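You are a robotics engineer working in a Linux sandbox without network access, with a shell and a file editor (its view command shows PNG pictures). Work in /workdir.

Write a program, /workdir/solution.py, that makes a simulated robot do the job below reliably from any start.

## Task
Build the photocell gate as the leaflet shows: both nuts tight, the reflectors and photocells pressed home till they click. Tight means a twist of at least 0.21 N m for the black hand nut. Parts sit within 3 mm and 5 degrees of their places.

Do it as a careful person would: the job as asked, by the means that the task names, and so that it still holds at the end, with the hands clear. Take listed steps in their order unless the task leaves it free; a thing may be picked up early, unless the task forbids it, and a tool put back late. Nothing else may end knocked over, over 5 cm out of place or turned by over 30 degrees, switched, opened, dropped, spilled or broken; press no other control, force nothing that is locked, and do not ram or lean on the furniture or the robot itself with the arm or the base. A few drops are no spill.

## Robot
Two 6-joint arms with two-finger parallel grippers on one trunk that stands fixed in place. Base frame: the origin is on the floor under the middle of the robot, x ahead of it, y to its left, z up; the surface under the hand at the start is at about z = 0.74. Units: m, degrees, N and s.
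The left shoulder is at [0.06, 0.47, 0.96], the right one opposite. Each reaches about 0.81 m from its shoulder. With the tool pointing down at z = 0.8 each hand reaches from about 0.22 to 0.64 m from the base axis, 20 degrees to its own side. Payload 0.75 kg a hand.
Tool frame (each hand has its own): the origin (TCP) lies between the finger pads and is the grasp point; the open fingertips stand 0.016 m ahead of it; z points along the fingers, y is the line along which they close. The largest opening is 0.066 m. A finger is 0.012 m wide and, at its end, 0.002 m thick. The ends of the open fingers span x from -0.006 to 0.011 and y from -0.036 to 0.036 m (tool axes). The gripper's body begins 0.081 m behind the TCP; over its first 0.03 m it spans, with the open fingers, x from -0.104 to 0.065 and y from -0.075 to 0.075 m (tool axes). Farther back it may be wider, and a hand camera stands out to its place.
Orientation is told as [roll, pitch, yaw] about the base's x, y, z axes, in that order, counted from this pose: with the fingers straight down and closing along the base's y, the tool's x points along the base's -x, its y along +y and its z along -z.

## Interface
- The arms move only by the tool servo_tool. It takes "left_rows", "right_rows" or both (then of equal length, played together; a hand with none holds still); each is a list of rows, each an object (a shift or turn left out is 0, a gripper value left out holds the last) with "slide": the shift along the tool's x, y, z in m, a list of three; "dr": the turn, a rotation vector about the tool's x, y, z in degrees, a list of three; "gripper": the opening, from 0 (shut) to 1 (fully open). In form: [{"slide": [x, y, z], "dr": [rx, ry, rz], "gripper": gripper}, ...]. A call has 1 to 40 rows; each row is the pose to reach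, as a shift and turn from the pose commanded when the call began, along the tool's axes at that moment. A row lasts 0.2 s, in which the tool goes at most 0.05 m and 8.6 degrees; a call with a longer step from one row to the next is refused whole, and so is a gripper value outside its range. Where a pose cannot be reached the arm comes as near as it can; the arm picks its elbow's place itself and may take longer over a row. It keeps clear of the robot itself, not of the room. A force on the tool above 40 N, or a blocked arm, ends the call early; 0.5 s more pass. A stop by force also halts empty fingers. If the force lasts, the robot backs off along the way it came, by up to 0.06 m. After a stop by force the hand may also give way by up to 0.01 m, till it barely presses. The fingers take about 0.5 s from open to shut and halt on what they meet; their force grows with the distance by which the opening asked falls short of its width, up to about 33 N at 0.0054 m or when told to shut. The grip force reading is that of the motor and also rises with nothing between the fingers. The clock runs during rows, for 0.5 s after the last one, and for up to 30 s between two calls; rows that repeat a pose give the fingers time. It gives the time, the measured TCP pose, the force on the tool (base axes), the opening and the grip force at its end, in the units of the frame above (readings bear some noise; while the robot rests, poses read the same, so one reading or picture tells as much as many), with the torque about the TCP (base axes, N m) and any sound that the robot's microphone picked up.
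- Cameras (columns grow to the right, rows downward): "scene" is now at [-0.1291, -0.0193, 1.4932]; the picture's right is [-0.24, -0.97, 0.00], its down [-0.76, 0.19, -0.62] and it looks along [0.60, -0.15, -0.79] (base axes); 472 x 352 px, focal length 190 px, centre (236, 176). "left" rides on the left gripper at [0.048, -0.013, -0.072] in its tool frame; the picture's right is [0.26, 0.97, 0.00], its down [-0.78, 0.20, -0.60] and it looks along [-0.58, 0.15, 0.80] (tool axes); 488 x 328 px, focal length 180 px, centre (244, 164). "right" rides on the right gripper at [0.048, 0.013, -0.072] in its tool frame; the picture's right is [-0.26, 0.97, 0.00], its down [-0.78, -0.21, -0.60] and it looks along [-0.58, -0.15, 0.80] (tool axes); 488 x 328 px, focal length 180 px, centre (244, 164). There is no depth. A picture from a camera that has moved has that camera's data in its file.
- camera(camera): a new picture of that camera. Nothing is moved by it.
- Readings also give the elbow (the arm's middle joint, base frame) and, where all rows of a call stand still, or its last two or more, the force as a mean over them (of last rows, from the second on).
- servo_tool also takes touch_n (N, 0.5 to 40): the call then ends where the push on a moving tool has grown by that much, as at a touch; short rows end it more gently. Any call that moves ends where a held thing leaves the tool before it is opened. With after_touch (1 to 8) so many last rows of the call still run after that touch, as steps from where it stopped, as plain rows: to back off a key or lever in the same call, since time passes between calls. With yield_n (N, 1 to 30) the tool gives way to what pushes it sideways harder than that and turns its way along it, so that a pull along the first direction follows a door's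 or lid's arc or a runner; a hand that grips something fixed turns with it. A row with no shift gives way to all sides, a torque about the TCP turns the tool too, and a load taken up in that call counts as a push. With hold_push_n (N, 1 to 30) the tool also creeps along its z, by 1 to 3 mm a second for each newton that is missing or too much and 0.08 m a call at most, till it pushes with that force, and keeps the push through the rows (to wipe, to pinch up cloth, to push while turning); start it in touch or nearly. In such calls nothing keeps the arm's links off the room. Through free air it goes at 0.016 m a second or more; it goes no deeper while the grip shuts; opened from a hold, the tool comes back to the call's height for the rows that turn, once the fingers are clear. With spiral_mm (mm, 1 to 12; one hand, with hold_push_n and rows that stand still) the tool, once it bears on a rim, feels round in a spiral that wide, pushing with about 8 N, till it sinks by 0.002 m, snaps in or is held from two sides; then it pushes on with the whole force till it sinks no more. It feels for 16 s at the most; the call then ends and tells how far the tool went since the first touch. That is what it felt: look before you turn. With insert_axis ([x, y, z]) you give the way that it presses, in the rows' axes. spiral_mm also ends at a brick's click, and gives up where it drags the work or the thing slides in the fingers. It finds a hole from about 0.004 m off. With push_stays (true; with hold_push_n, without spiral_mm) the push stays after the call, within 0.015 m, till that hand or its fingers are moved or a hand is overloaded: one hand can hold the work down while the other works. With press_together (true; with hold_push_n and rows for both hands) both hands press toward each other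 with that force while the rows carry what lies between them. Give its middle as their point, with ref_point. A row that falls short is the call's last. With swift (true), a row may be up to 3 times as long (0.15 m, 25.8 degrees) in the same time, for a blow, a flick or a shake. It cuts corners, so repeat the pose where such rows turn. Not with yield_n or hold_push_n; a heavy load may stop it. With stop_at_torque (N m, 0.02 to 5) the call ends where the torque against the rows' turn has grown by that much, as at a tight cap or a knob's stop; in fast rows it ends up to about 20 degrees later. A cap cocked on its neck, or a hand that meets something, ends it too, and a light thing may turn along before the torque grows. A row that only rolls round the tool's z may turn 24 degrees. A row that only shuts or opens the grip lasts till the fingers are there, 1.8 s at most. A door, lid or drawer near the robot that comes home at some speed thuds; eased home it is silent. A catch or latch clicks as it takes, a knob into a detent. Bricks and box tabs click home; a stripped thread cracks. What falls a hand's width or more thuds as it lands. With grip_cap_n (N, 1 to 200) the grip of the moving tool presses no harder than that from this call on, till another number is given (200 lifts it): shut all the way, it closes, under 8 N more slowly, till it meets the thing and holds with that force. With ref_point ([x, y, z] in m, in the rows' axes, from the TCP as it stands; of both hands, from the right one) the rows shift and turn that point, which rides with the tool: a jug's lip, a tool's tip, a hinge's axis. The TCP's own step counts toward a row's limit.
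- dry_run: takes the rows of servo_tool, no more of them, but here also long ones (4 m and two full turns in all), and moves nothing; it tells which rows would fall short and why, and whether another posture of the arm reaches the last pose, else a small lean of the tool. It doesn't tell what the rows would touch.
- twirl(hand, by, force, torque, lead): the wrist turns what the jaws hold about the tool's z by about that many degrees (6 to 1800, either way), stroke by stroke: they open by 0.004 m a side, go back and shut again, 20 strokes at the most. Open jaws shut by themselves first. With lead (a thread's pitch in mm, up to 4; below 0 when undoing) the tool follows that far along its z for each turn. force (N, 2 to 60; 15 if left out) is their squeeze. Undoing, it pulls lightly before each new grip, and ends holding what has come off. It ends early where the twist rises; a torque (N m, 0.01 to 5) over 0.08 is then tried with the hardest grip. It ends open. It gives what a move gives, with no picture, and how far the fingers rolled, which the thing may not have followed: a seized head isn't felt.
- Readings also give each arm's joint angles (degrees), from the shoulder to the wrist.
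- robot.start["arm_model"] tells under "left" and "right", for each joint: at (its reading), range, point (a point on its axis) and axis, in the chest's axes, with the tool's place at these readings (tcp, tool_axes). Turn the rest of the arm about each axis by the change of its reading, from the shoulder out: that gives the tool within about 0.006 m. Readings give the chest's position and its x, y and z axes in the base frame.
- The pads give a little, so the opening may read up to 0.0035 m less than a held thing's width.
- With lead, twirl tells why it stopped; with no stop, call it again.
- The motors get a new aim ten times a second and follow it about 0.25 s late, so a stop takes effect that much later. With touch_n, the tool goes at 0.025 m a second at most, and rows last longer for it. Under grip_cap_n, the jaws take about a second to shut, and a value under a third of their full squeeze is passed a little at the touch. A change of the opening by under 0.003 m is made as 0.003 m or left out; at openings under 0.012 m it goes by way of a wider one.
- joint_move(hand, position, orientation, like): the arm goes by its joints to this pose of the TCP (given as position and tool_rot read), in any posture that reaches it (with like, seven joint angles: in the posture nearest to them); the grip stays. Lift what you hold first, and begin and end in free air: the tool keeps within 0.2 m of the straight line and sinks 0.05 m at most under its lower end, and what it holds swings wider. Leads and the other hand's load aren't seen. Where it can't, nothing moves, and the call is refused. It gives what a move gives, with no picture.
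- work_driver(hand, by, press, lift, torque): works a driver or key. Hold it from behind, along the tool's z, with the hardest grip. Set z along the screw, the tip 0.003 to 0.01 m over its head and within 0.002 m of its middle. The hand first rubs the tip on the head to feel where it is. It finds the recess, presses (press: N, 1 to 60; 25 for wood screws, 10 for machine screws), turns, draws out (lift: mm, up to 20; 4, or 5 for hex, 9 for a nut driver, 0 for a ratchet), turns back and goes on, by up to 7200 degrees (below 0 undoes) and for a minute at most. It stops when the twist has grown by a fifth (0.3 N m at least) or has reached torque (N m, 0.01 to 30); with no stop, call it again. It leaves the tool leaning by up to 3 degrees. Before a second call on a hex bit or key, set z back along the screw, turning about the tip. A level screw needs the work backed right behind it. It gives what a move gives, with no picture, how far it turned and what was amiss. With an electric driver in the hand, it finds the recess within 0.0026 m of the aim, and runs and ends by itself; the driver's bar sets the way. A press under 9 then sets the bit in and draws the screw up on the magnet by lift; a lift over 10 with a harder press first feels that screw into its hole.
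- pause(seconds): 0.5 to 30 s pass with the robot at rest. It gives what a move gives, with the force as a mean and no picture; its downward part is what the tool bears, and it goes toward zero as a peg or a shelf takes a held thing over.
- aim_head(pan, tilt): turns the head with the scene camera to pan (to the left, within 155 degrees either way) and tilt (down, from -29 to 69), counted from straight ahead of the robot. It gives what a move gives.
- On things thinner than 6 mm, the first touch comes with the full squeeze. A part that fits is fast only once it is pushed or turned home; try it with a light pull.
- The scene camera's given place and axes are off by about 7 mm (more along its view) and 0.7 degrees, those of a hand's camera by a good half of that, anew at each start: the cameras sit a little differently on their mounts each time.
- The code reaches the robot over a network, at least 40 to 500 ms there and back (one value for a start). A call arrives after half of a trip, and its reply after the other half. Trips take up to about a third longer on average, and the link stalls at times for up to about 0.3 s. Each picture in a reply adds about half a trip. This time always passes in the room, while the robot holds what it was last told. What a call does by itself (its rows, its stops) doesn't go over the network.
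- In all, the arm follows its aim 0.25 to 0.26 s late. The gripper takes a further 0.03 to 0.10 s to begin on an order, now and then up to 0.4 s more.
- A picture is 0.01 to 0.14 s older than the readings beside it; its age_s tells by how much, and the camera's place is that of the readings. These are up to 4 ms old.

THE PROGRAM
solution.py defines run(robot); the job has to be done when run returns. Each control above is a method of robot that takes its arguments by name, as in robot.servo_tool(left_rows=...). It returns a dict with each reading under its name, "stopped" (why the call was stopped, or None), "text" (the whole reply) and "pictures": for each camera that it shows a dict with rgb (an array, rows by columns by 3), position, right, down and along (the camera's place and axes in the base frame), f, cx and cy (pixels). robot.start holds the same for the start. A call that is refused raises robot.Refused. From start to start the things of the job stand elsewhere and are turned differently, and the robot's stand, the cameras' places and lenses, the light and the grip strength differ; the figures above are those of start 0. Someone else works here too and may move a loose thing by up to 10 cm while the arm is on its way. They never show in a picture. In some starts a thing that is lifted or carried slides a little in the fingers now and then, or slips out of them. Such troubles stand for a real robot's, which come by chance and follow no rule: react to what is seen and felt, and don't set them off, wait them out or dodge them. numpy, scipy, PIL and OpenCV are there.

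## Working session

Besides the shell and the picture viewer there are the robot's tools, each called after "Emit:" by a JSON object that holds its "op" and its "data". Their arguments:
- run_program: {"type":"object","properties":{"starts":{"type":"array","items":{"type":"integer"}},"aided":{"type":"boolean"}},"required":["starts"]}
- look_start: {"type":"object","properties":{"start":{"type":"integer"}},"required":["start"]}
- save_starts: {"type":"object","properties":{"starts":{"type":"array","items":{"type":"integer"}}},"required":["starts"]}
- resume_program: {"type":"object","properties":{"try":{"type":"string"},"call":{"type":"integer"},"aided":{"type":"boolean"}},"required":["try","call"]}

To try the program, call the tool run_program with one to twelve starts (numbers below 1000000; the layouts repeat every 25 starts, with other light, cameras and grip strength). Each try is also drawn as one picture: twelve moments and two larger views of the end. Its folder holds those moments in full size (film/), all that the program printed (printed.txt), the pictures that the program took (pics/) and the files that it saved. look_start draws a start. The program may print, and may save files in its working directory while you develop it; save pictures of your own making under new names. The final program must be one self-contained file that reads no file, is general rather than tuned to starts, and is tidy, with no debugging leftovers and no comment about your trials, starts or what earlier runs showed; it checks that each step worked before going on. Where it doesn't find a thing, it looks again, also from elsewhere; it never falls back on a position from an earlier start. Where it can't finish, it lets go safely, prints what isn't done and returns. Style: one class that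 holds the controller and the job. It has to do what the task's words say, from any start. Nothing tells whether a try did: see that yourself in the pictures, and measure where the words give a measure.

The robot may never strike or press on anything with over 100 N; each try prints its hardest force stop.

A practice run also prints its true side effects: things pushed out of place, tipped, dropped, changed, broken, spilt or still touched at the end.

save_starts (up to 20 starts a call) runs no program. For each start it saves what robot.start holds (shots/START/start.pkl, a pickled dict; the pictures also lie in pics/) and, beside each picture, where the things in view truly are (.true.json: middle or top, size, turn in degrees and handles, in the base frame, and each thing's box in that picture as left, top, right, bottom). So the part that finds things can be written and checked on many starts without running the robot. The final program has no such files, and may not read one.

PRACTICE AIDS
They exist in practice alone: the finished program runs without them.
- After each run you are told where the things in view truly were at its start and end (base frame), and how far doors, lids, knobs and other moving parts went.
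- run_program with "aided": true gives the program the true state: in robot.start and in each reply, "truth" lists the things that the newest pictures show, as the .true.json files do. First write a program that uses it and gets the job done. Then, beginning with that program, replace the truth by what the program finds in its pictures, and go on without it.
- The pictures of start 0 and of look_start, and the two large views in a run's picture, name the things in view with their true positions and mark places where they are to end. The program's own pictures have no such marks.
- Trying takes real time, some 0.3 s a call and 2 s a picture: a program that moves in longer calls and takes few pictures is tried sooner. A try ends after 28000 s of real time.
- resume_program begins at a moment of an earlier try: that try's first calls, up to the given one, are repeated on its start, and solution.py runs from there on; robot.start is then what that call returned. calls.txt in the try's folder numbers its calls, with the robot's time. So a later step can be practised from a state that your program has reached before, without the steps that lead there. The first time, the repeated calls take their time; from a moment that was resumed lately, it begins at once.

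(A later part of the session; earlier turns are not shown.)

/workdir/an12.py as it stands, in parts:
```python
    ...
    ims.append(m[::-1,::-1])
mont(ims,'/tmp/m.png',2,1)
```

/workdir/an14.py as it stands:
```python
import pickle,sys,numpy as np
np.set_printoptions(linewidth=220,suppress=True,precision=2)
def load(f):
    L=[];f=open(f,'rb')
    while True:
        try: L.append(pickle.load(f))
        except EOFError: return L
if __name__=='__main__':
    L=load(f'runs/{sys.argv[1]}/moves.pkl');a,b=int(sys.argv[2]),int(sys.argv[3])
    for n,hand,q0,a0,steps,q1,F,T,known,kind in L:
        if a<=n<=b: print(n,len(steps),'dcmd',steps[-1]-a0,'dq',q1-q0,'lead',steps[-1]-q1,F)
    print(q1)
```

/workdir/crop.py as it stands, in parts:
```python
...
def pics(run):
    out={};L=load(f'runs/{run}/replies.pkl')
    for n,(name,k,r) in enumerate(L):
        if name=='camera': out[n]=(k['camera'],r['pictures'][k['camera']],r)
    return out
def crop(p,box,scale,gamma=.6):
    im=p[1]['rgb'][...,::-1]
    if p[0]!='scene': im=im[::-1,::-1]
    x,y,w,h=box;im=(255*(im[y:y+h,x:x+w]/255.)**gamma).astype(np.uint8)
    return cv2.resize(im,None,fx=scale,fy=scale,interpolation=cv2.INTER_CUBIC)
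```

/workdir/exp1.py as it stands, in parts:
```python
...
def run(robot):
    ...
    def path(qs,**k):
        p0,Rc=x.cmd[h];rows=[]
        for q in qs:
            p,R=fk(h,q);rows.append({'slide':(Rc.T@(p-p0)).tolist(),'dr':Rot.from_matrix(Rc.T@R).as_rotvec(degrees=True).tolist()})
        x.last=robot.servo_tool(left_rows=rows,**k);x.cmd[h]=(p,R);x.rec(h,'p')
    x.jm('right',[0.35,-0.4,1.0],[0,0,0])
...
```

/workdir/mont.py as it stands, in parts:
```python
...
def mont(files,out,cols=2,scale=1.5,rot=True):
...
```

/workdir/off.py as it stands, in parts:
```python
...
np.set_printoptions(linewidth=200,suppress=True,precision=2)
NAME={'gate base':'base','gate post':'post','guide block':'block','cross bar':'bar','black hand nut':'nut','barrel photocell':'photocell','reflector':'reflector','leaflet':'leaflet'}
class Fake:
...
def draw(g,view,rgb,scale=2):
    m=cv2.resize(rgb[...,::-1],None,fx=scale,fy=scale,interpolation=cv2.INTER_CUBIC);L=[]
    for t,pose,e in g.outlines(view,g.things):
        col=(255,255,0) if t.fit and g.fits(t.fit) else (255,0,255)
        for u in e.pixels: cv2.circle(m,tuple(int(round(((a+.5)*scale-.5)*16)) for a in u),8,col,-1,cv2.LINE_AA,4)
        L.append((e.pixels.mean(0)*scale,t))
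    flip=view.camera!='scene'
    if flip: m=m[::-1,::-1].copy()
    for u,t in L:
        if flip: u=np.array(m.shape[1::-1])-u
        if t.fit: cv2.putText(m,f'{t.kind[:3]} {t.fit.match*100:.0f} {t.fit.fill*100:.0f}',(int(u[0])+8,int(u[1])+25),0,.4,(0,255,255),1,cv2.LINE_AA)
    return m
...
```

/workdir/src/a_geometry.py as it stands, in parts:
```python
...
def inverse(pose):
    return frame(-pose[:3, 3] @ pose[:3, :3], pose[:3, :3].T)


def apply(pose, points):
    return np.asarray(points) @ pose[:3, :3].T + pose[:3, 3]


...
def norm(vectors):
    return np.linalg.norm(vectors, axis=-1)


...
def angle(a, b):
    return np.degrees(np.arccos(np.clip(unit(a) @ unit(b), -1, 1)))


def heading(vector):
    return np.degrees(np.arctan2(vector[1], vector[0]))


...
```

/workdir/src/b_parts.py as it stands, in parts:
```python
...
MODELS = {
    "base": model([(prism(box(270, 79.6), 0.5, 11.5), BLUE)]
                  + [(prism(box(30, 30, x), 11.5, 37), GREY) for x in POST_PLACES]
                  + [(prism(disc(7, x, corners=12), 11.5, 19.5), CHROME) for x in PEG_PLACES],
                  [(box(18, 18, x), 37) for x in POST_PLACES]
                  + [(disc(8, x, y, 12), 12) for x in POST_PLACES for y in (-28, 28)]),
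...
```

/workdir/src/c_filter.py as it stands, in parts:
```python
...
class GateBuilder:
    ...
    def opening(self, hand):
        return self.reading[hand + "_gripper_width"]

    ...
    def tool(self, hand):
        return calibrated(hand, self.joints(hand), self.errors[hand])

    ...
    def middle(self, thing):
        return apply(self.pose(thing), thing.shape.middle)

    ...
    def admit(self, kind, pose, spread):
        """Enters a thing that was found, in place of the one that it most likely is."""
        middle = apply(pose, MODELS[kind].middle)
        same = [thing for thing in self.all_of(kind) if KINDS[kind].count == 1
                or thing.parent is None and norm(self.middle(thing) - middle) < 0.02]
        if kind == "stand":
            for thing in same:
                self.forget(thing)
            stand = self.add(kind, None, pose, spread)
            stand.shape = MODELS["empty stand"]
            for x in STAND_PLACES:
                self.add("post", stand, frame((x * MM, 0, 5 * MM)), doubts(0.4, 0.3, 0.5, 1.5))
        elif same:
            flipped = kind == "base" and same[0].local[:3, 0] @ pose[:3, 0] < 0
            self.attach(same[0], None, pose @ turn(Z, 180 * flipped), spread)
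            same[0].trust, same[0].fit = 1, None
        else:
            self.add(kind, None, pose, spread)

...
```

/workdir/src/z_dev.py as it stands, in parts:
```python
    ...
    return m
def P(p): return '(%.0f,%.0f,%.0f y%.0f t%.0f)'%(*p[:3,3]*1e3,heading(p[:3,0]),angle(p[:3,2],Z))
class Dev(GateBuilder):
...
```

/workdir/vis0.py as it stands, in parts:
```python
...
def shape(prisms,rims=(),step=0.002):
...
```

View /workdir/runs/022_start0/film.png

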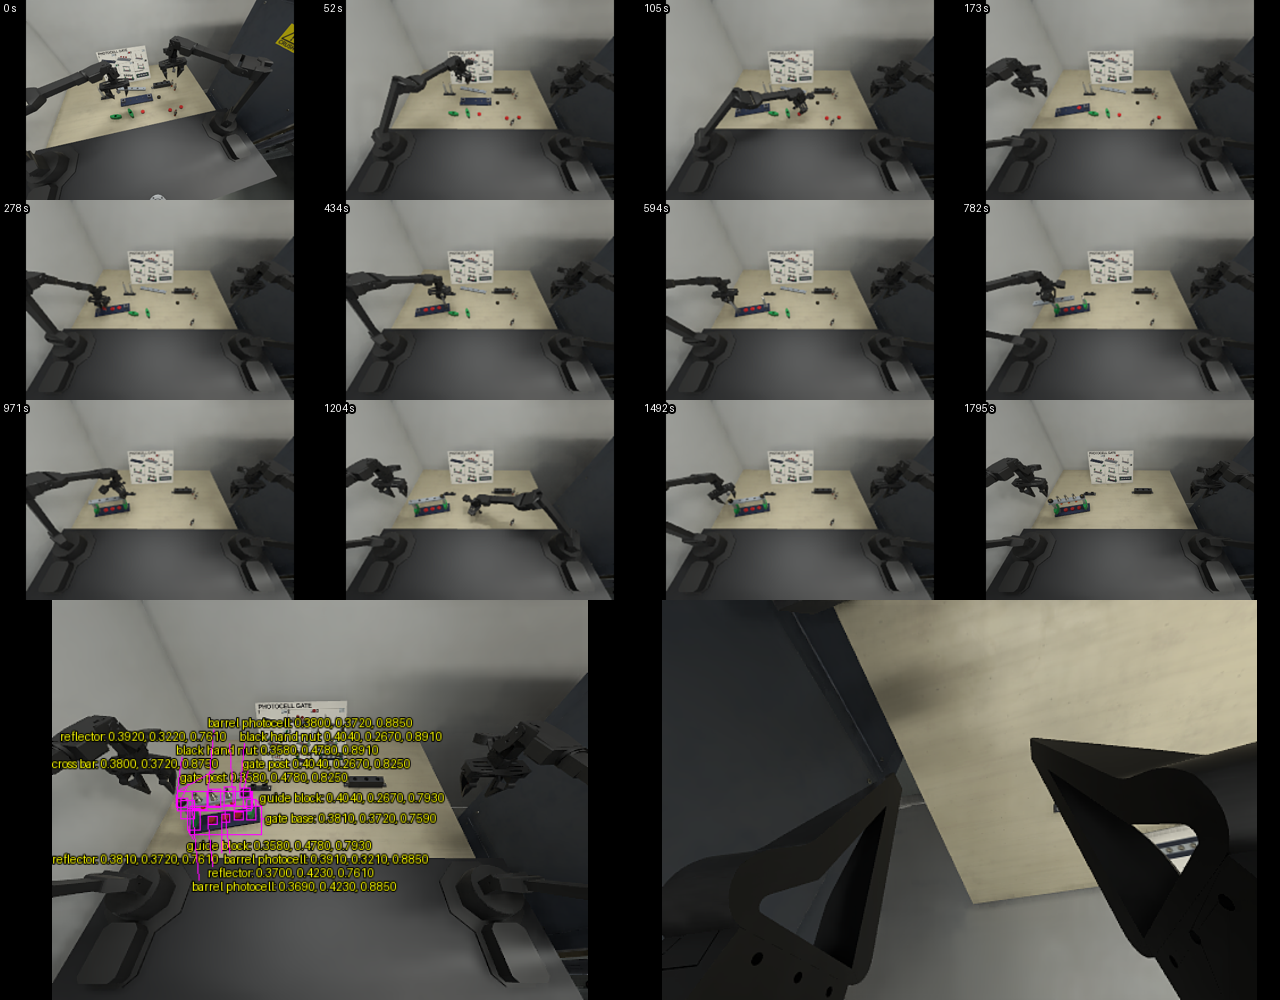

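```bash
cd /workdir && cat mont.py crop.py; grep -nE "photocell" runs/022_start2/printed.txt | cut -c1-170 | sed -n 1,22p; ls runs/022_start2/pics | tail -3; ls runs/022_start2/seen | sed -n '/06[5-9]/p' | tr '\n' ' '
```

```text
import sys,cv2,numpy as np
def mont(files,out,cols=2,scale=1.5,rot=True):
    ims=[]
    for f in files:
        im=cv2.imread(f) if isinstance(f,str) else f
        if rot and isinstance(f,str) and 'scene' not in f and 'film' not in f: im=im[::-1,::-1].copy()
        im=cv2.resize(im,None,fx=scale,fy=scale,interpolation=cv2.INTER_CUBIC)
        if isinstance(f,str): cv2.putText(im,f.split('/')[-1][:-4],(3,14),0,0.5,(0,255,255),1)
        ims.append(im)
    H=max(i.shape[0] for i in ims);W=max(i.shape[1] for i in ims)
    rows=(len(ims)+cols-1)//cols
    M=np.zeros((rows*H,cols*W,3),np.uint8)
    for k,i in enumerate(ims): M[k//cols*H:k//cols*H+i.shape[0],k%cols*W:k%cols*W+i.shape[1]]=i
    cv2.imwrite(out,M)
if __name__=='__main__':
    mont(sys.argv[4:],sys.argv[1],int(sys.argv[2]),float(sys.argv[3]))
import pickle,sys,cv2,numpy as np
from an14 import load
def pics(run):
    out={};L=load(f'runs/{run}/replies.pkl')
    for n,(name,k,r) in enumerate(L):
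        if name=='camera': out[n]=(k['camera'],r['pictures'][k['camera']],r)
    return out
def crop(p,box,scale,gamma=.6):
    im=p[1]['rgb'][...,::-1]
    if p[0]!='scene': im=im[::-1,::-1]
    x,y,w,h=box;im=(255*(im[y:y+h,x:x+w]/255.)**gamma).astype(np.uint8)
    return cv2.resize(im,None,fx=scale,fy=scale,interpolation=cv2.INTER_CUBIC)
183:[649 1370s] checkpoint photocell-52_649
184:[649 1370s] pick left photocell (366,11,740 y0 t0) lean 0
185:Setback: the fingers did not close well on the photocell
186:[662 1391s] checkpoint photocell-52_662
187:[662 1391s] pick left photocell (366,13,740 y-1 t0) lean 0
188:[671 1400s]   SLID photocell [-1.2 -1.   4.1  0.3  3.2 -0. ] 2 0.51 0.72
191:[683 1417s]   SLID photocell [  3.2  -0.1  24.6  -0.1 -12.5   0. ] 3 0.50 0.50
193:[689 1422s]   SLID photocell [ 0.5  0.  10.4  0.1 -7.2  0. ] 3 0.54 0.50
195:[690 1426s]   lined up [0. 0.] photocell est [-53.   -0.  189.1] z-axis [ 0.1 -0. ] yaw 14.7 fit 0.54 0.50 0.84 TRUE [-52.9  -5.4 206. ] tilt 6 yaw -30
204:[705 1450s]   lined up [-0.5  1.9] photocell est [-50.3   0.5 190.9] z-axis [-0.1 -0.3] yaw 14.8 fit 0.46 0.50 0.84 TRUE [-47.3   0.5 234. ] tilt 73 yaw 0
213:[718 1471s]   lined up [ 0.5 -1.9] photocell est [-55.3  -0.3 191. ] z-axis [-0.2 -0.3] yaw 15.0 fit 0.47 0.50 0.84 TRUE [-50.2   1.2 244. ] tilt 96 yaw -25
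223:[732 1494s]   lined up [-1.9 -0.5] photocell est [-52.6   2.  189.6] z-axis [0.4 0.2] yaw 14.9 fit 0.59 0.50 0.86 TRUE [-49.7   3.1 246. ] tilt 95 yaw -30
233:[746 1520s]   lined up [1.9 0.5] photocell est [-52.5  -1.9 191.2] z-axis [0.4 0.2] yaw 14.8 fit 0.52 0.50 0.87 TRUE [-50.7  -0.8 246. ] tilt 93 yaw -34
243:[763 1551s]   lined up [-2.6  2.4] photocell est [-49.3   2.6 190.3] z-axis [ 0.1 -0.1] yaw 14.8 fit 0.45 0.50 0.86 TRUE [-47.8   2.6 247. ] tilt 97 yaw -23
252:[777 1575s]   SLID photocell [ 1.1 -0.   7.6  0.1  1.5 -0. ] 2 0.56 0.50
255:[786 1588s]   lined up [ 2.6 -2.4] photocell est [-56.5  -2.  189.3] z-axis [ 0.  -0.4] yaw 15.0 fit 0.47 0.50 1.00 TRUE [-53.8  -1.  249. ] tilt 96 yaw -26
265:[802 1617s]   SLID photocell [ 0. -0. -0.  0.  0.  0.] 3 0.41 0.50
267:[804 1621s]   lined up [1.2 3.4] photocell est [-49.2  -1.  190.9] z-axis [0.5 0.2] yaw 14.8 fit 0.41 0.50 1.00 TRUE [-49.   -2.2 254. ] tilt 96 yaw -27
277:[821 1652s]   SLID photocell [ 0. -0. -0.  0.  0.  0.] 3 0.50 0.14
279:[824 1658s]   lined up [-1.2 -3.4] photocell est [-55.3   2.1 190.3] z-axis [0.2 0.3] yaw 15.1 fit 0.50 0.14 1.00 TRUE [-55.3   1.4 254. ] tilt 96 yaw -27
289:Setback: the photocell does not go on
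290:[839 1691s]   SLID photocell [ -2.1   0.   25.8   0.2 -26.7  -0.2] 1 0.48 0.50
993_right.png
998_right.json
998_right.png
0652.jpg 0654.jpg 0661.jpg 0664.jpg 0666.jpg 0670.jpg 0671.jpg 0673.jpg 0675.jpg 0681.jpg 0682.jpg 0683.jpg 0687.jpg 0688.jpg 0689.jpg 1068.jpg 
```

```bash
cd /workdir && python3 - <<'E'
import cv2,numpy as np
from mont import mont
ims=[]
for n in (652,654,661,666,670,671,673,675,683):
    im=cv2.imread(f'runs/022_start2/seen/{n:04d}.jpg');h,w=im.shape[:2]
    c=im[60:656,230:760].copy();c=(255*(c/255.)**.7).astype(np.uint8);cv2.putText(c,str(n),(5,20),0,.7,(0,255,255),2);ims.append(c)
mont(ims,'/tmp/m.png',3,0.85,False)
E
```

```text
(no output)
```

View /tmp/m.png

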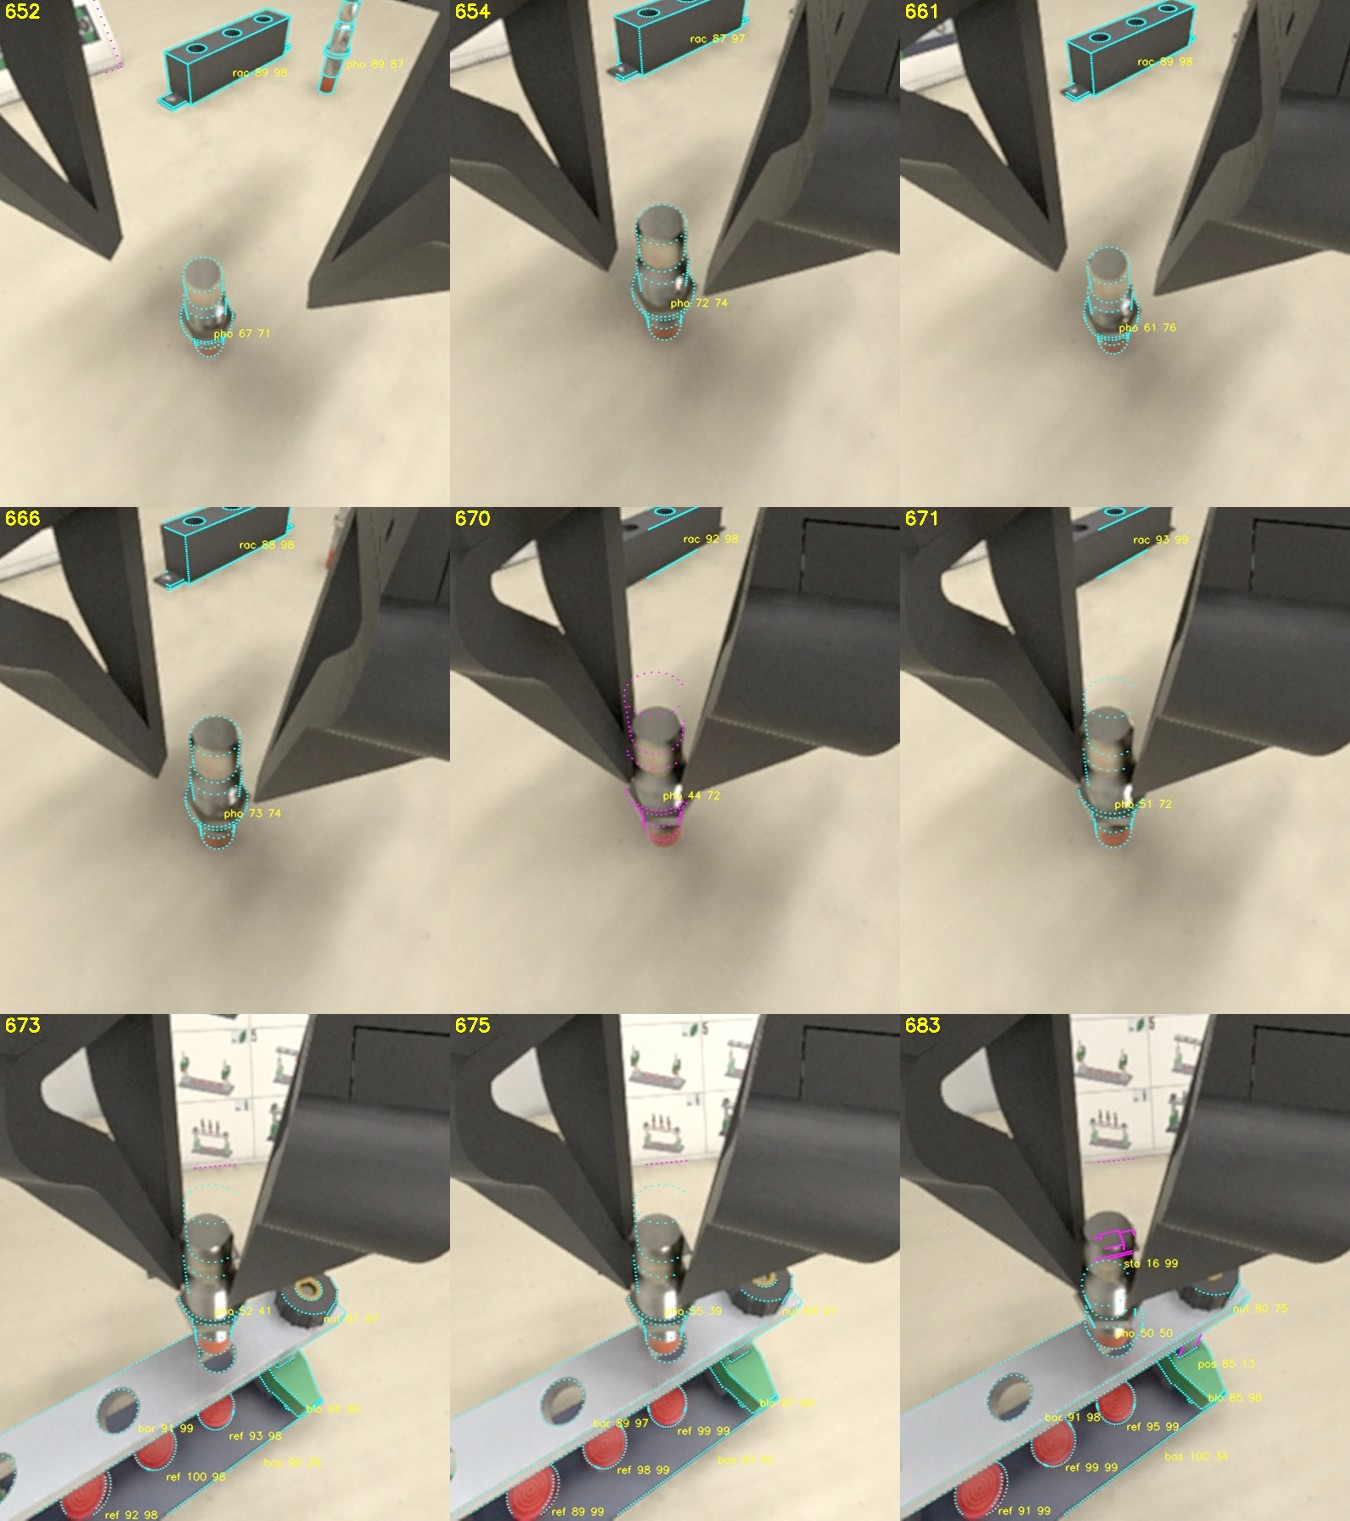

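```bash
cd /workdir && cat > an20.py <<'E'
import sys,numpy as np
from an14 import load
run,a,b=sys.argv[1],int(sys.argv[2]),int(sys.argv[3]);h=sys.argv[4] if len(sys.argv)>4 else 'left';name=sys.argv[5] if len(sys.argv)>5 else 'photocell'
L=load(f'runs/{run}/replies.pkl');off=int(sys.argv[6]) if len(sys.argv)>6 else 0
for n in range(a,b+1):
    c,k,r=L[n-off]
    if c=='camera':
        p=np.array(last[h+'_position']) if 'last' in globals() else np.zeros(3);T=[t for t in r.get('truth',[]) if name in t['name']]
        t=min(T,key=lambda t:np.linalg.norm(np.array(t['centre'])-p)) if T else None
        print(n,'camera',t and (t['centre'],t['tilt'],t['yaw']))
    elif h+'_position' in r:
        last=r;rows=k.get(h+'_rows',[]);print(n,c,len(rows),rows and rows[-1].get('gripper'),'pos',np.array(r[h+'_position'])*1e3,'w %.1f'%(r[h+'_gripper_width']*1e3),'g',r[h+'_grasp_force'],'F',r[h+'_ft_force'],r['stopped'] and r['stopped'][:40])
E
python3 an20.py 022_start2 651 676; python3 - <<'E'
from crop import *
from mont import mont
P=pics('022_start2');ims=[crop(P[652],(268,30,70,70),7),crop(P[666],(205,130,80,110),5),crop(P[671],(205,130,80,110),5)]
mont(ims,'/tmp/m.png',3,1,False)
E
```

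```text
651 servo_tool 25 1.0 pos [373.4   6.8 848.8] w 66.0 g 0.0 F [-9.7, 14.4, 1.3] None
652 camera ([0.377, 0.011, 0.783], 0, -43.0)
653 servo_tool 7 0.48484848484848486 pos [375.9   9.3 818.5] w 31.9 g 0.0 F [-1.1, 1.3, 2.5] None
654 camera ([0.377, 0.011, 0.783], 0, -43.0)
655 servo_tool 5 None pos [376.5   9.5 800.6] w 31.9 g 0.1 F [0.5, -0.2, 2.6] None
656 servo_tool 4 None pos [376.3   9.  798.9] w 31.9 g 0.0 F [-2.9, 2.6, 1.7] None
657 servo_tool 4 None pos [377.2   8.  800.1] w 31.9 g 0.0 F [4.2, -6.0, -3.7] None
658 servo_tool 3 0.0 pos [376.9   8.7 801. ] w 23.2 g 32.9 F [-2.2, 4.7, 1.2] None
659 servo_tool 3 0.48484848484848486 pos [377.2   7.6 801.4] w 32.2 g 0.1 F [6.7, -8.7, -3.2] None
660 servo_tool 10 None pos [376.2   8.7 839.9] w 32.2 g 0.2 F [0.2, -0.2, -6.2] None
661 camera ([0.377, 0.012, 0.783], 0, -44.0)
662 pause 0 [] pos [376.2   8.4 840.6] w 32.2 g 0.1 F [0.5, -0.3, -5.0] None
663 servo_tool 5 1.0 pos [377.2  11.2 841.8] w 66.0 g 0.0 F [10.6, -16.8, -1.8] None
664 camera ([0.377, 0.012, 0.783], 0, -44.0)
665 servo_tool 6 0.48484848484848486 pos [377.8  10.7 819.7] w 31.9 g 0.0 F [1.9, -1.6, 2.7] None
666 camera ([0.377, 0.012, 0.783], 0, -44.0)
667 servo_tool 5 None pos [376.9  10.2 801. ] w 31.9 g 0.1 F [0.9, -0.2, 2.8] None
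668 servo_tool 3 0.0 pos [375.8   9.3 801.3] w 16.4 g 32.9 F [-1.9, 3.2, 4.8] None
669 servo_tool 8 None pos [375.2  10.1 825.6] w 16.4 g 32.8 F [3.0, -4.8, -7.0] None
670 camera ([0.376, 0.013, 0.793], 1, -48.0)
671 camera ([0.376, 0.013, 0.793], 1, -48.0)
672 servo_tool 30 None pos [392.9 288.7 967.9] w 16.4 g 33.2 F [1.0, -0.4, 4.1] None
673 camera ([0.394, 0.289, 0.935], 4, -16.0)
674 servo_tool 6 None pos [392.3 288.5 957.5] w 16.4 g 33.0 F [4.0, -1.9, 9.3] None
675 camera ([0.393, 0.29, 0.925], 4, -16.0)
676 servo_tool 4 None pos [393.  288.7 957.6] w 16.4 g 33.0 F [2.8, -2.1, 14.5] None
```

```bash
cd /workdir && for s in 4 6 7; do echo == $s; grep -E "photocell|feel_in|press_home" runs/022_start$s/printed.txt | grep -v checkpoint | awk '/pick.*photocell/{f=1} f' | cut -c1-175 | sed -n 1,19p; done
```

```text
== 4
[316 630s] pick right photocell (500,-47,740 y0 t0) lean 10
[376 756s]   feel_in False sunk 0.4
[384 767s]   feel_in True sunk 20.6
[387 771s]   press_home True sunk 28.8
[429 844s]   feel_in True sunk 5.1
[429 844s]   press_home True sunk 5.1
[552 1204s]   feel_in True sunk 6.4
[552 1204s]   press_home True sunk 6.4
[629 1466s] pick left photocell (338,18,740 y12 t0) lean 0
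[640 1483s]   SLID photocell [-1.7 -0.1  0.3  0.6  0.3  0. ] 1 0.70 0.80
[646 1496s]   lined up [0. 0.] photocell est [-51.5   0.5 188.2] z-axis [-0.   0.3] yaw -15.0 fit 0.71 0.55 0.76 TRUE [-51.9  -1.3 192. ] tilt 0 yaw -8
[652 1511s]   feel_in False sunk 3.6
[660 1523s]   lined up [-0.9 -1.8] photocell est [-50.1   0.2 190.8] z-axis [ 0.1 -0.6] yaw -15.1 fit 0.59 0.58 0.75 TRUE [-52.3  -2.7 195. ] tilt 2 yaw -14
[667 1539s]   feel_in False sunk 3.7
[675 1551s]   lined up [0.9 1.8] photocell est [-53.5   0.2 189.7] z-axis [0.1 0.9] yaw -15.1 fit 0.48 0.58 0.74 TRUE [-54.5  -2.8 194. ] tilt 4 yaw -14
[682 1567s]   feel_in False sunk 3.3
[688 1576s]   lined up [ 1.8 -0.9] photocell est [-51.9   2.  187.1] z-axis [ 0.1 -0.2] yaw -14.6 fit 0.54 0.54 0.73 TRUE [-54.1  -1.4 195. ] tilt 2 yaw -15
[695 1592s]   feel_in False sunk 3.7
[702 1599s]   SLID photocell [ 6.6  0.2  6.8 -0.2 -2.  -0. ] 2 0.45 0.76
== 6
[633 1326s] pick right photocell (522,-117,740 y1 t0) lean 5
[653 1359s] pick left photocell (331,-2,740 y30 t0) lean 0
[669 1393s]   SLID photocell [  0.8  -0.   14.4  -0.  -19.9   0. ] 3 0.58 0.50
[672 1398s]   lined up [0. 0.] photocell est [-51.4  -0.4 189.1] z-axis [0.  0.1] yaw 30.4 fit 0.55 0.50 0.84 TRUE [-53.8  -1.9 206. ] tilt 20 yaw 19
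[675 1402s]   feel_in True sunk 10.7
[681 1411s]   press_home False sunk 54.7
[685 1420s]   lined up [-0.5  1.9] photocell est [-49.5  -0.2 188.9] z-axis [ 0.3 -0. ] yaw 29.8 fit 0.56 0.50 0.84 TRUE [-45.9   1.4 215. ] tilt 90 yaw 29
[688 1424s]   feel_in True sunk 10.5
[694 1432s]   press_home False sunk 61.4
[705 1450s]   lined up [ 0.5 -1.9] photocell est [-53.6  -1.  189.7] z-axis [-0.1  0. ] yaw 30.1 fit 0.60 0.50 0.82 TRUE [-51.2   0.5 218. ] tilt 91 yaw 27
[709 1458s]   feel_in True sunk 9.6
[715 1467s]   press_home False sunk 62.1
[720 1477s]   lined up [-1.9 -0.5] photocell est [-52.    0.8 188.5] z-axis [-0.3 -0.2] yaw 30.0 fit 0.73 0.50 0.84 TRUE [-49.8   2.3 226. ] tilt 100 yaw -3
[724 1486s]   feel_in True sunk 10.9
[730 1494s]   press_home False sunk 61.2
[734 1503s]   lined up [1.9 0.5] photocell est [-51.7  -2.7 190.8] z-axis [0.3 0.3] yaw 30.1 fit 0.62 0.50 0.81 TRUE [-49.9  -2.8 227. ] tilt 101 yaw -4
[739 1513s]   feel_in True sunk 9.5
[745 1522s]   press_home False sunk 62.5
[750 1532s]   lined up [-2.6  2.5] photocell est [-48.8   1.4 187.8] z-axis [-0. -0.] yaw 29.8 fit 0.61 0.50 0.81 TRUE [-47.3  -0.4 226. ] tilt 101 yaw -4
== 7
[579 1236s] pick right photocell (539,-177,740 y-2 t0) lean 0
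[597 1265s] pick left photocell (319,17,740 y62 t0) lean 0
[607 1289s]   SLID photocell [-2.1 -0.   0.4 -0.   0.6 -0.1] 1 0.75 0.79
[611 1298s]   lined up [0. 0.] photocell est [-51.6   0.6 190.5] z-axis [-0.3 -0.2] yaw -14.8 fit 0.66 0.47 0.71 TRUE [-49.4   2.6 194. ] tilt 1 yaw -3
[617 1312s]   feel_in False sunk 3.2
[625 1322s]   lined up [-0.6  1.9] photocell est [-49.5  -0.6 190. ] z-axis [0.2 0.6] yaw -15.3 fit 0.70 0.52 0.70 TRUE [-47.2   2.9 193. ] tilt 1 yaw -1
[632 1337s]   feel_in False sunk 2.8
[638 1344s]   lined up [ 0.6 -1.9] photocell est [-53.7   0.4 191. ] z-axis [-0.2 -0.4] yaw -14.5 fit 0.74 0.48 0.70 TRUE [-50.7   1.9 194. ] tilt 1 yaw -1
[645 1359s]   feel_in False sunk 3.0
[650 1365s]   lined up [-1.9 -0.6] photocell est [-51.6   2.5 189. ] z-axis [-0.2 -0.1] yaw -15.1 fit 0.71 0.54 0.70 TRUE [-50.7   5.1 193. ] tilt 1 yaw -1
[657 1380s]   feel_in False sunk 3.0
[661 1385s]   lined up [1.9 0.6] photocell est [-51.9  -1.1 190.1] z-axis [0.3 0.6] yaw -15.0 fit 0.71 0.51 0.69 TRUE [-50.4   2.9 194. ] tilt 2 yaw -1
[665 1390s]   feel_in True sunk 8.6
[669 1396s]   press_home True sunk 43.2
[673 1402s]   accept? photocell est [-51.7  -0.1 144. ] z-axis [0.6 0.5] yaw 0.6 fit 0.88 0.50 0.65 TRUE [-52.2   0.3 145. ] tilt 0 yaw -1
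[673 1402s] DONE photocell -52
[674 1403s] pick right photocell (615,-239,740 y-0 t0) lean 5
Setback: the photocell is not where it was
[677 1412s] search ['photocell']
```

View /tmp/m.png

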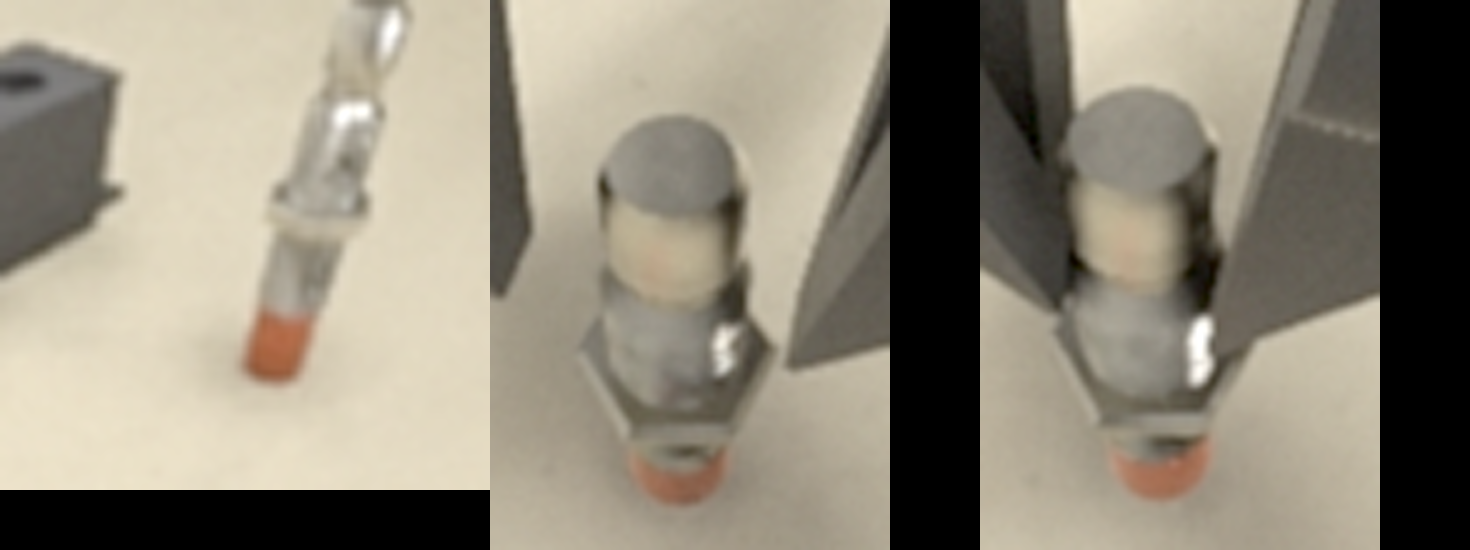

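```bash
cd /workdir && sed -i 's/if t.fit and g.fits(t.fit) else/if g.fits(t.fit) else/' off.py && cat > rp.py <<'E'
# helpers to replay logged runs from checkpoints
from off import *
import glob,an14
def ck(run,pattern):
    out=[]
    for f in glob.glob(f'/workdir/runs/{run}/ck_{pattern}.pkl'): out.append(pickle.load(open(f,'rb')))
    return sorted(out,key=lambda x:x[0])
def state(d):
    g=GateBuilder.__new__(GateBuilder);g.__dict__=pickle.loads(pickle.dumps(d));g.robot=Fake({},{})
    for t in g.things: t.shape=MODELS['empty stand' if t.kind=='stand' else t.kind]
    return g
def replies(run): return an14.load(f'/workdir/runs/{run}/replies.pkl')
def P(p): return '(%.0f,%.0f,%.0f y%.0f t%.0f)'%(*p[:3,3]*1e3,heading(p[:3,0]),angle(p[:3,2],Z))
E
cat > an21.py <<'E'
from rp import *
for s in (0,1,4,7):
    run=f'022_start{s}';L=replies(run);C=ck(run,'photocell*');g=state(C[-1][1]);n0=C[0][0]
    b=[t for n,(c,k,r) in enumerate(L) if c=='camera' for t in r['truth'] if t['name']=='gate base'][-1]
    off=g.middle(g.base)-b['centre'];print(run,'offset',off*1e3);prev=None;cnt=0
    for n in range(n0,len(L)):
        c,k,r=L[n]
        if c!='camera':
            g.reading=r
            if c=='servo_tool' and 'left_rows' in k and k['left_rows'][-1].get('gripper')==0 and prev is not None:
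                print(n,'closed w %.1f'%(g.opening('left')*1e3),'centre in tool',apply(inverse(g.tool('left')),prev+off*[1,1,0])*1e3,'tool z',g.tool('left')[2,3]*1e3);cnt=0
        elif k['camera']=='left':
            T=[t for t in r['truth'] if 'photocell' in t['name']]
            if T:
                t=min(T,key=lambda t:norm(np.array(t['centre'])-g.tool('left')[:3,3]));prev=np.array(t['centre'])
                if g.opening('left')<.02 and cnt<3: cnt+=1;print('   ',n,apply(inverse(g.tool('left')),prev+off*[1,1,0])*1e3,t['tilt'])
E
export OMP_NUM_THREADS=1 OPENBLAS_NUM_THREADS=1; python3 an21.py
```

```text
022_start0 offset [6.82 8.35 1.03]
740 closed w 23.2 centre in tool [ 2.82  0.85 17.12] tool z 800.1138329892415
751 closed w 16.4 centre in tool [ 6.58  0.11 20.13] tool z 803.1348453111282
    753 [ 5.84  1.53 19.72] 2
    755 [ 4.22  2.45 19.84] 1
    757 [ 3.63  2.22 19.66] 1
807 closed w 16.4 centre in tool [ 4.55  2.31 19.43] tool z 802.4272416089858
    809 [ 4.51  1.33 19.72] 1
    811 [ 2.93  2.42 20.29] 1
    813 [ 3.37  2.37 19.91] 1
855 closed w 23.2 centre in tool [ 3.76  1.12 18.33] tool z 801.3144809293046
867 closed w 16.4 centre in tool [ 3.99  0.1  20.52] tool z 803.4788182007663
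    869 [ 4.26  1.01 20.41] 1
    871 [ 2.41  2.58 20.38] 1
    873 [ 2.11  2.16 20.08] 1
022_start1 offset [ 3.19 -3.1   1.18]
720 closed w 16.5 centre in tool [ 0.53  2.31 18.97] tool z 801.9792247777461
    722 [ 0.24  2.48 18.93] 1
    724 [ 1.82  0.51 20.93] 0
    725 [ 1.82  0.51 20.93] 1
773 closed w 23.1 centre in tool [ 1.43  0.66 17.47] tool z 800.4725850643088
784 closed w 23.1 centre in tool [ 2.29  1.84 17.39] tool z 800.4107763675282
794 closed w 16.5 centre in tool [ 1.18  2.11 18.88] tool z 801.8914459349905
    796 [ 1.52  2.51 18.96] 1
    798 [ 1.67  0.86 19.8 ] 1
    799 [ 1.67  0.86 19.8 ] 1
022_start4 offset [-11.05   6.21   1.15]
638 closed w 16.5 centre in tool [ 4.32 -3.59 21.56] tool z 804.5594276178207
    640 [ 5.5  -2.3  20.84] 1
    642 [ 1.55  1.65 21.74] 1
    644 [ 1.67  0.71 21.24] 0
816 closed w 16.5 centre in tool [ 8.02 -2.63 19.82] tool z 802.9613002839279
    818 [ 5.82 -2.48 20.24] 1
    820 [ 2.07  1.33 20.92] 1
    822 [ 1.71  1.39 20.69] 1
843 closed w 16.5 centre in tool [16.57 -2.55 12.25] tool z 760.7256989168143
    845 [16.46 -1.33 12.57] 86
    847 [15.53 -1.06 11.4 ] 1
858 closed w 16.5 centre in tool [ 1.96 -2.9  18.43] tool z 801.4289767763578
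    860 [ 1.78 -1.84 18.3 ] 1
    862 [ 0.76  1.18 18.94] 2
    864 [ 1.46  0.98 18.77] 1
904 closed w 16.5 centre in tool [ 5.01 -2.6  19.76] tool z 802.7619840322878
    906 [ 5.41 -2.46 19.83] 0
    908 [ 3.07  1.49 19.71] 1
    910 [ 2.07  1.39 21.05] 1
022_start7 offset [ 1.32 -9.88  0.92]
605 closed w 16.6 centre in tool [ 0.3   4.68 19.03] tool z 802.0004892231683
    607 [ 0.34  3.58 18.85] 0
    609 [ 1.71  0.75 19.07] 1
    611 [ 1.76  1.05 18.89] 1
734 closed w 16.8 centre in tool [ 1.35  3.43 18.91] tool z 801.8971498457887
    736 [ 1.15  3.9  19.68] 1
    738 [ 2.9   0.45 19.34] 0
    740 [ 2.27 -0.11 19.  ] 1
1026 closed w 16.6 centre in tool [ 0.69  5.37 18.73] tool z 801.6854605120584
    1028 [ 0.    3.91 17.19] 1
    1030 [ 3.69 -0.27 19.11] 1
    1032 [ 3.48  0.75 19.08] 1
```

```bash
cd /workdir; ls; wc -l src/*; cat build.sh; ls runs | tail -20
```

```text
__pycache__
an1.py
an10.py
an11.py
an12.py
an13.py
an14.py
an2.py
an20.py
an21.py
an3.py
an4.py
an5.py
an6.py
an7.py
an8.py
an9.py
build.sh
crop.py
dims.py
exp1.py
exp2.py
exp3.py
exp4.py
fit15.pkl
he.npy
kin.py
lay.py
lib0.py
mont.py
off.py
pics
plantest.py
rp.py
runs
shots
solution.py
src
start0
t1.py
t2.py
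t3.py
t4.py
t5.py
t6.py
vis0.py
  136 src/a_geometry.py
   72 src/b_models.py
   45 src/b_parts.py
  193 src/b_vision.py
  438 src/c_filter.py
  184 src/d_motion.py
  186 src/e_plan.py
  425 src/f_job.py
  108 src/z_dev.py
 1787 total
#!/bin/bash
# build.sh [tail.py]: development build
cd /workdir; cat src/{a_geometry,b_models,b_parts,b_vision,c_filter,d_motion,e_plan,f_job,z_dev}.py $1 > solution.py && python3 -m py_compile solution.py && echo built
012_start11
012_start20
013_start11
014_start11
014_start20
014_start3
014_start5
015_start11
016_start3
017_start11
018_start3
019_start3
020_start3
021_start3
022_start0
022_start1
022_start2
022_start4
022_start6
022_start7
```

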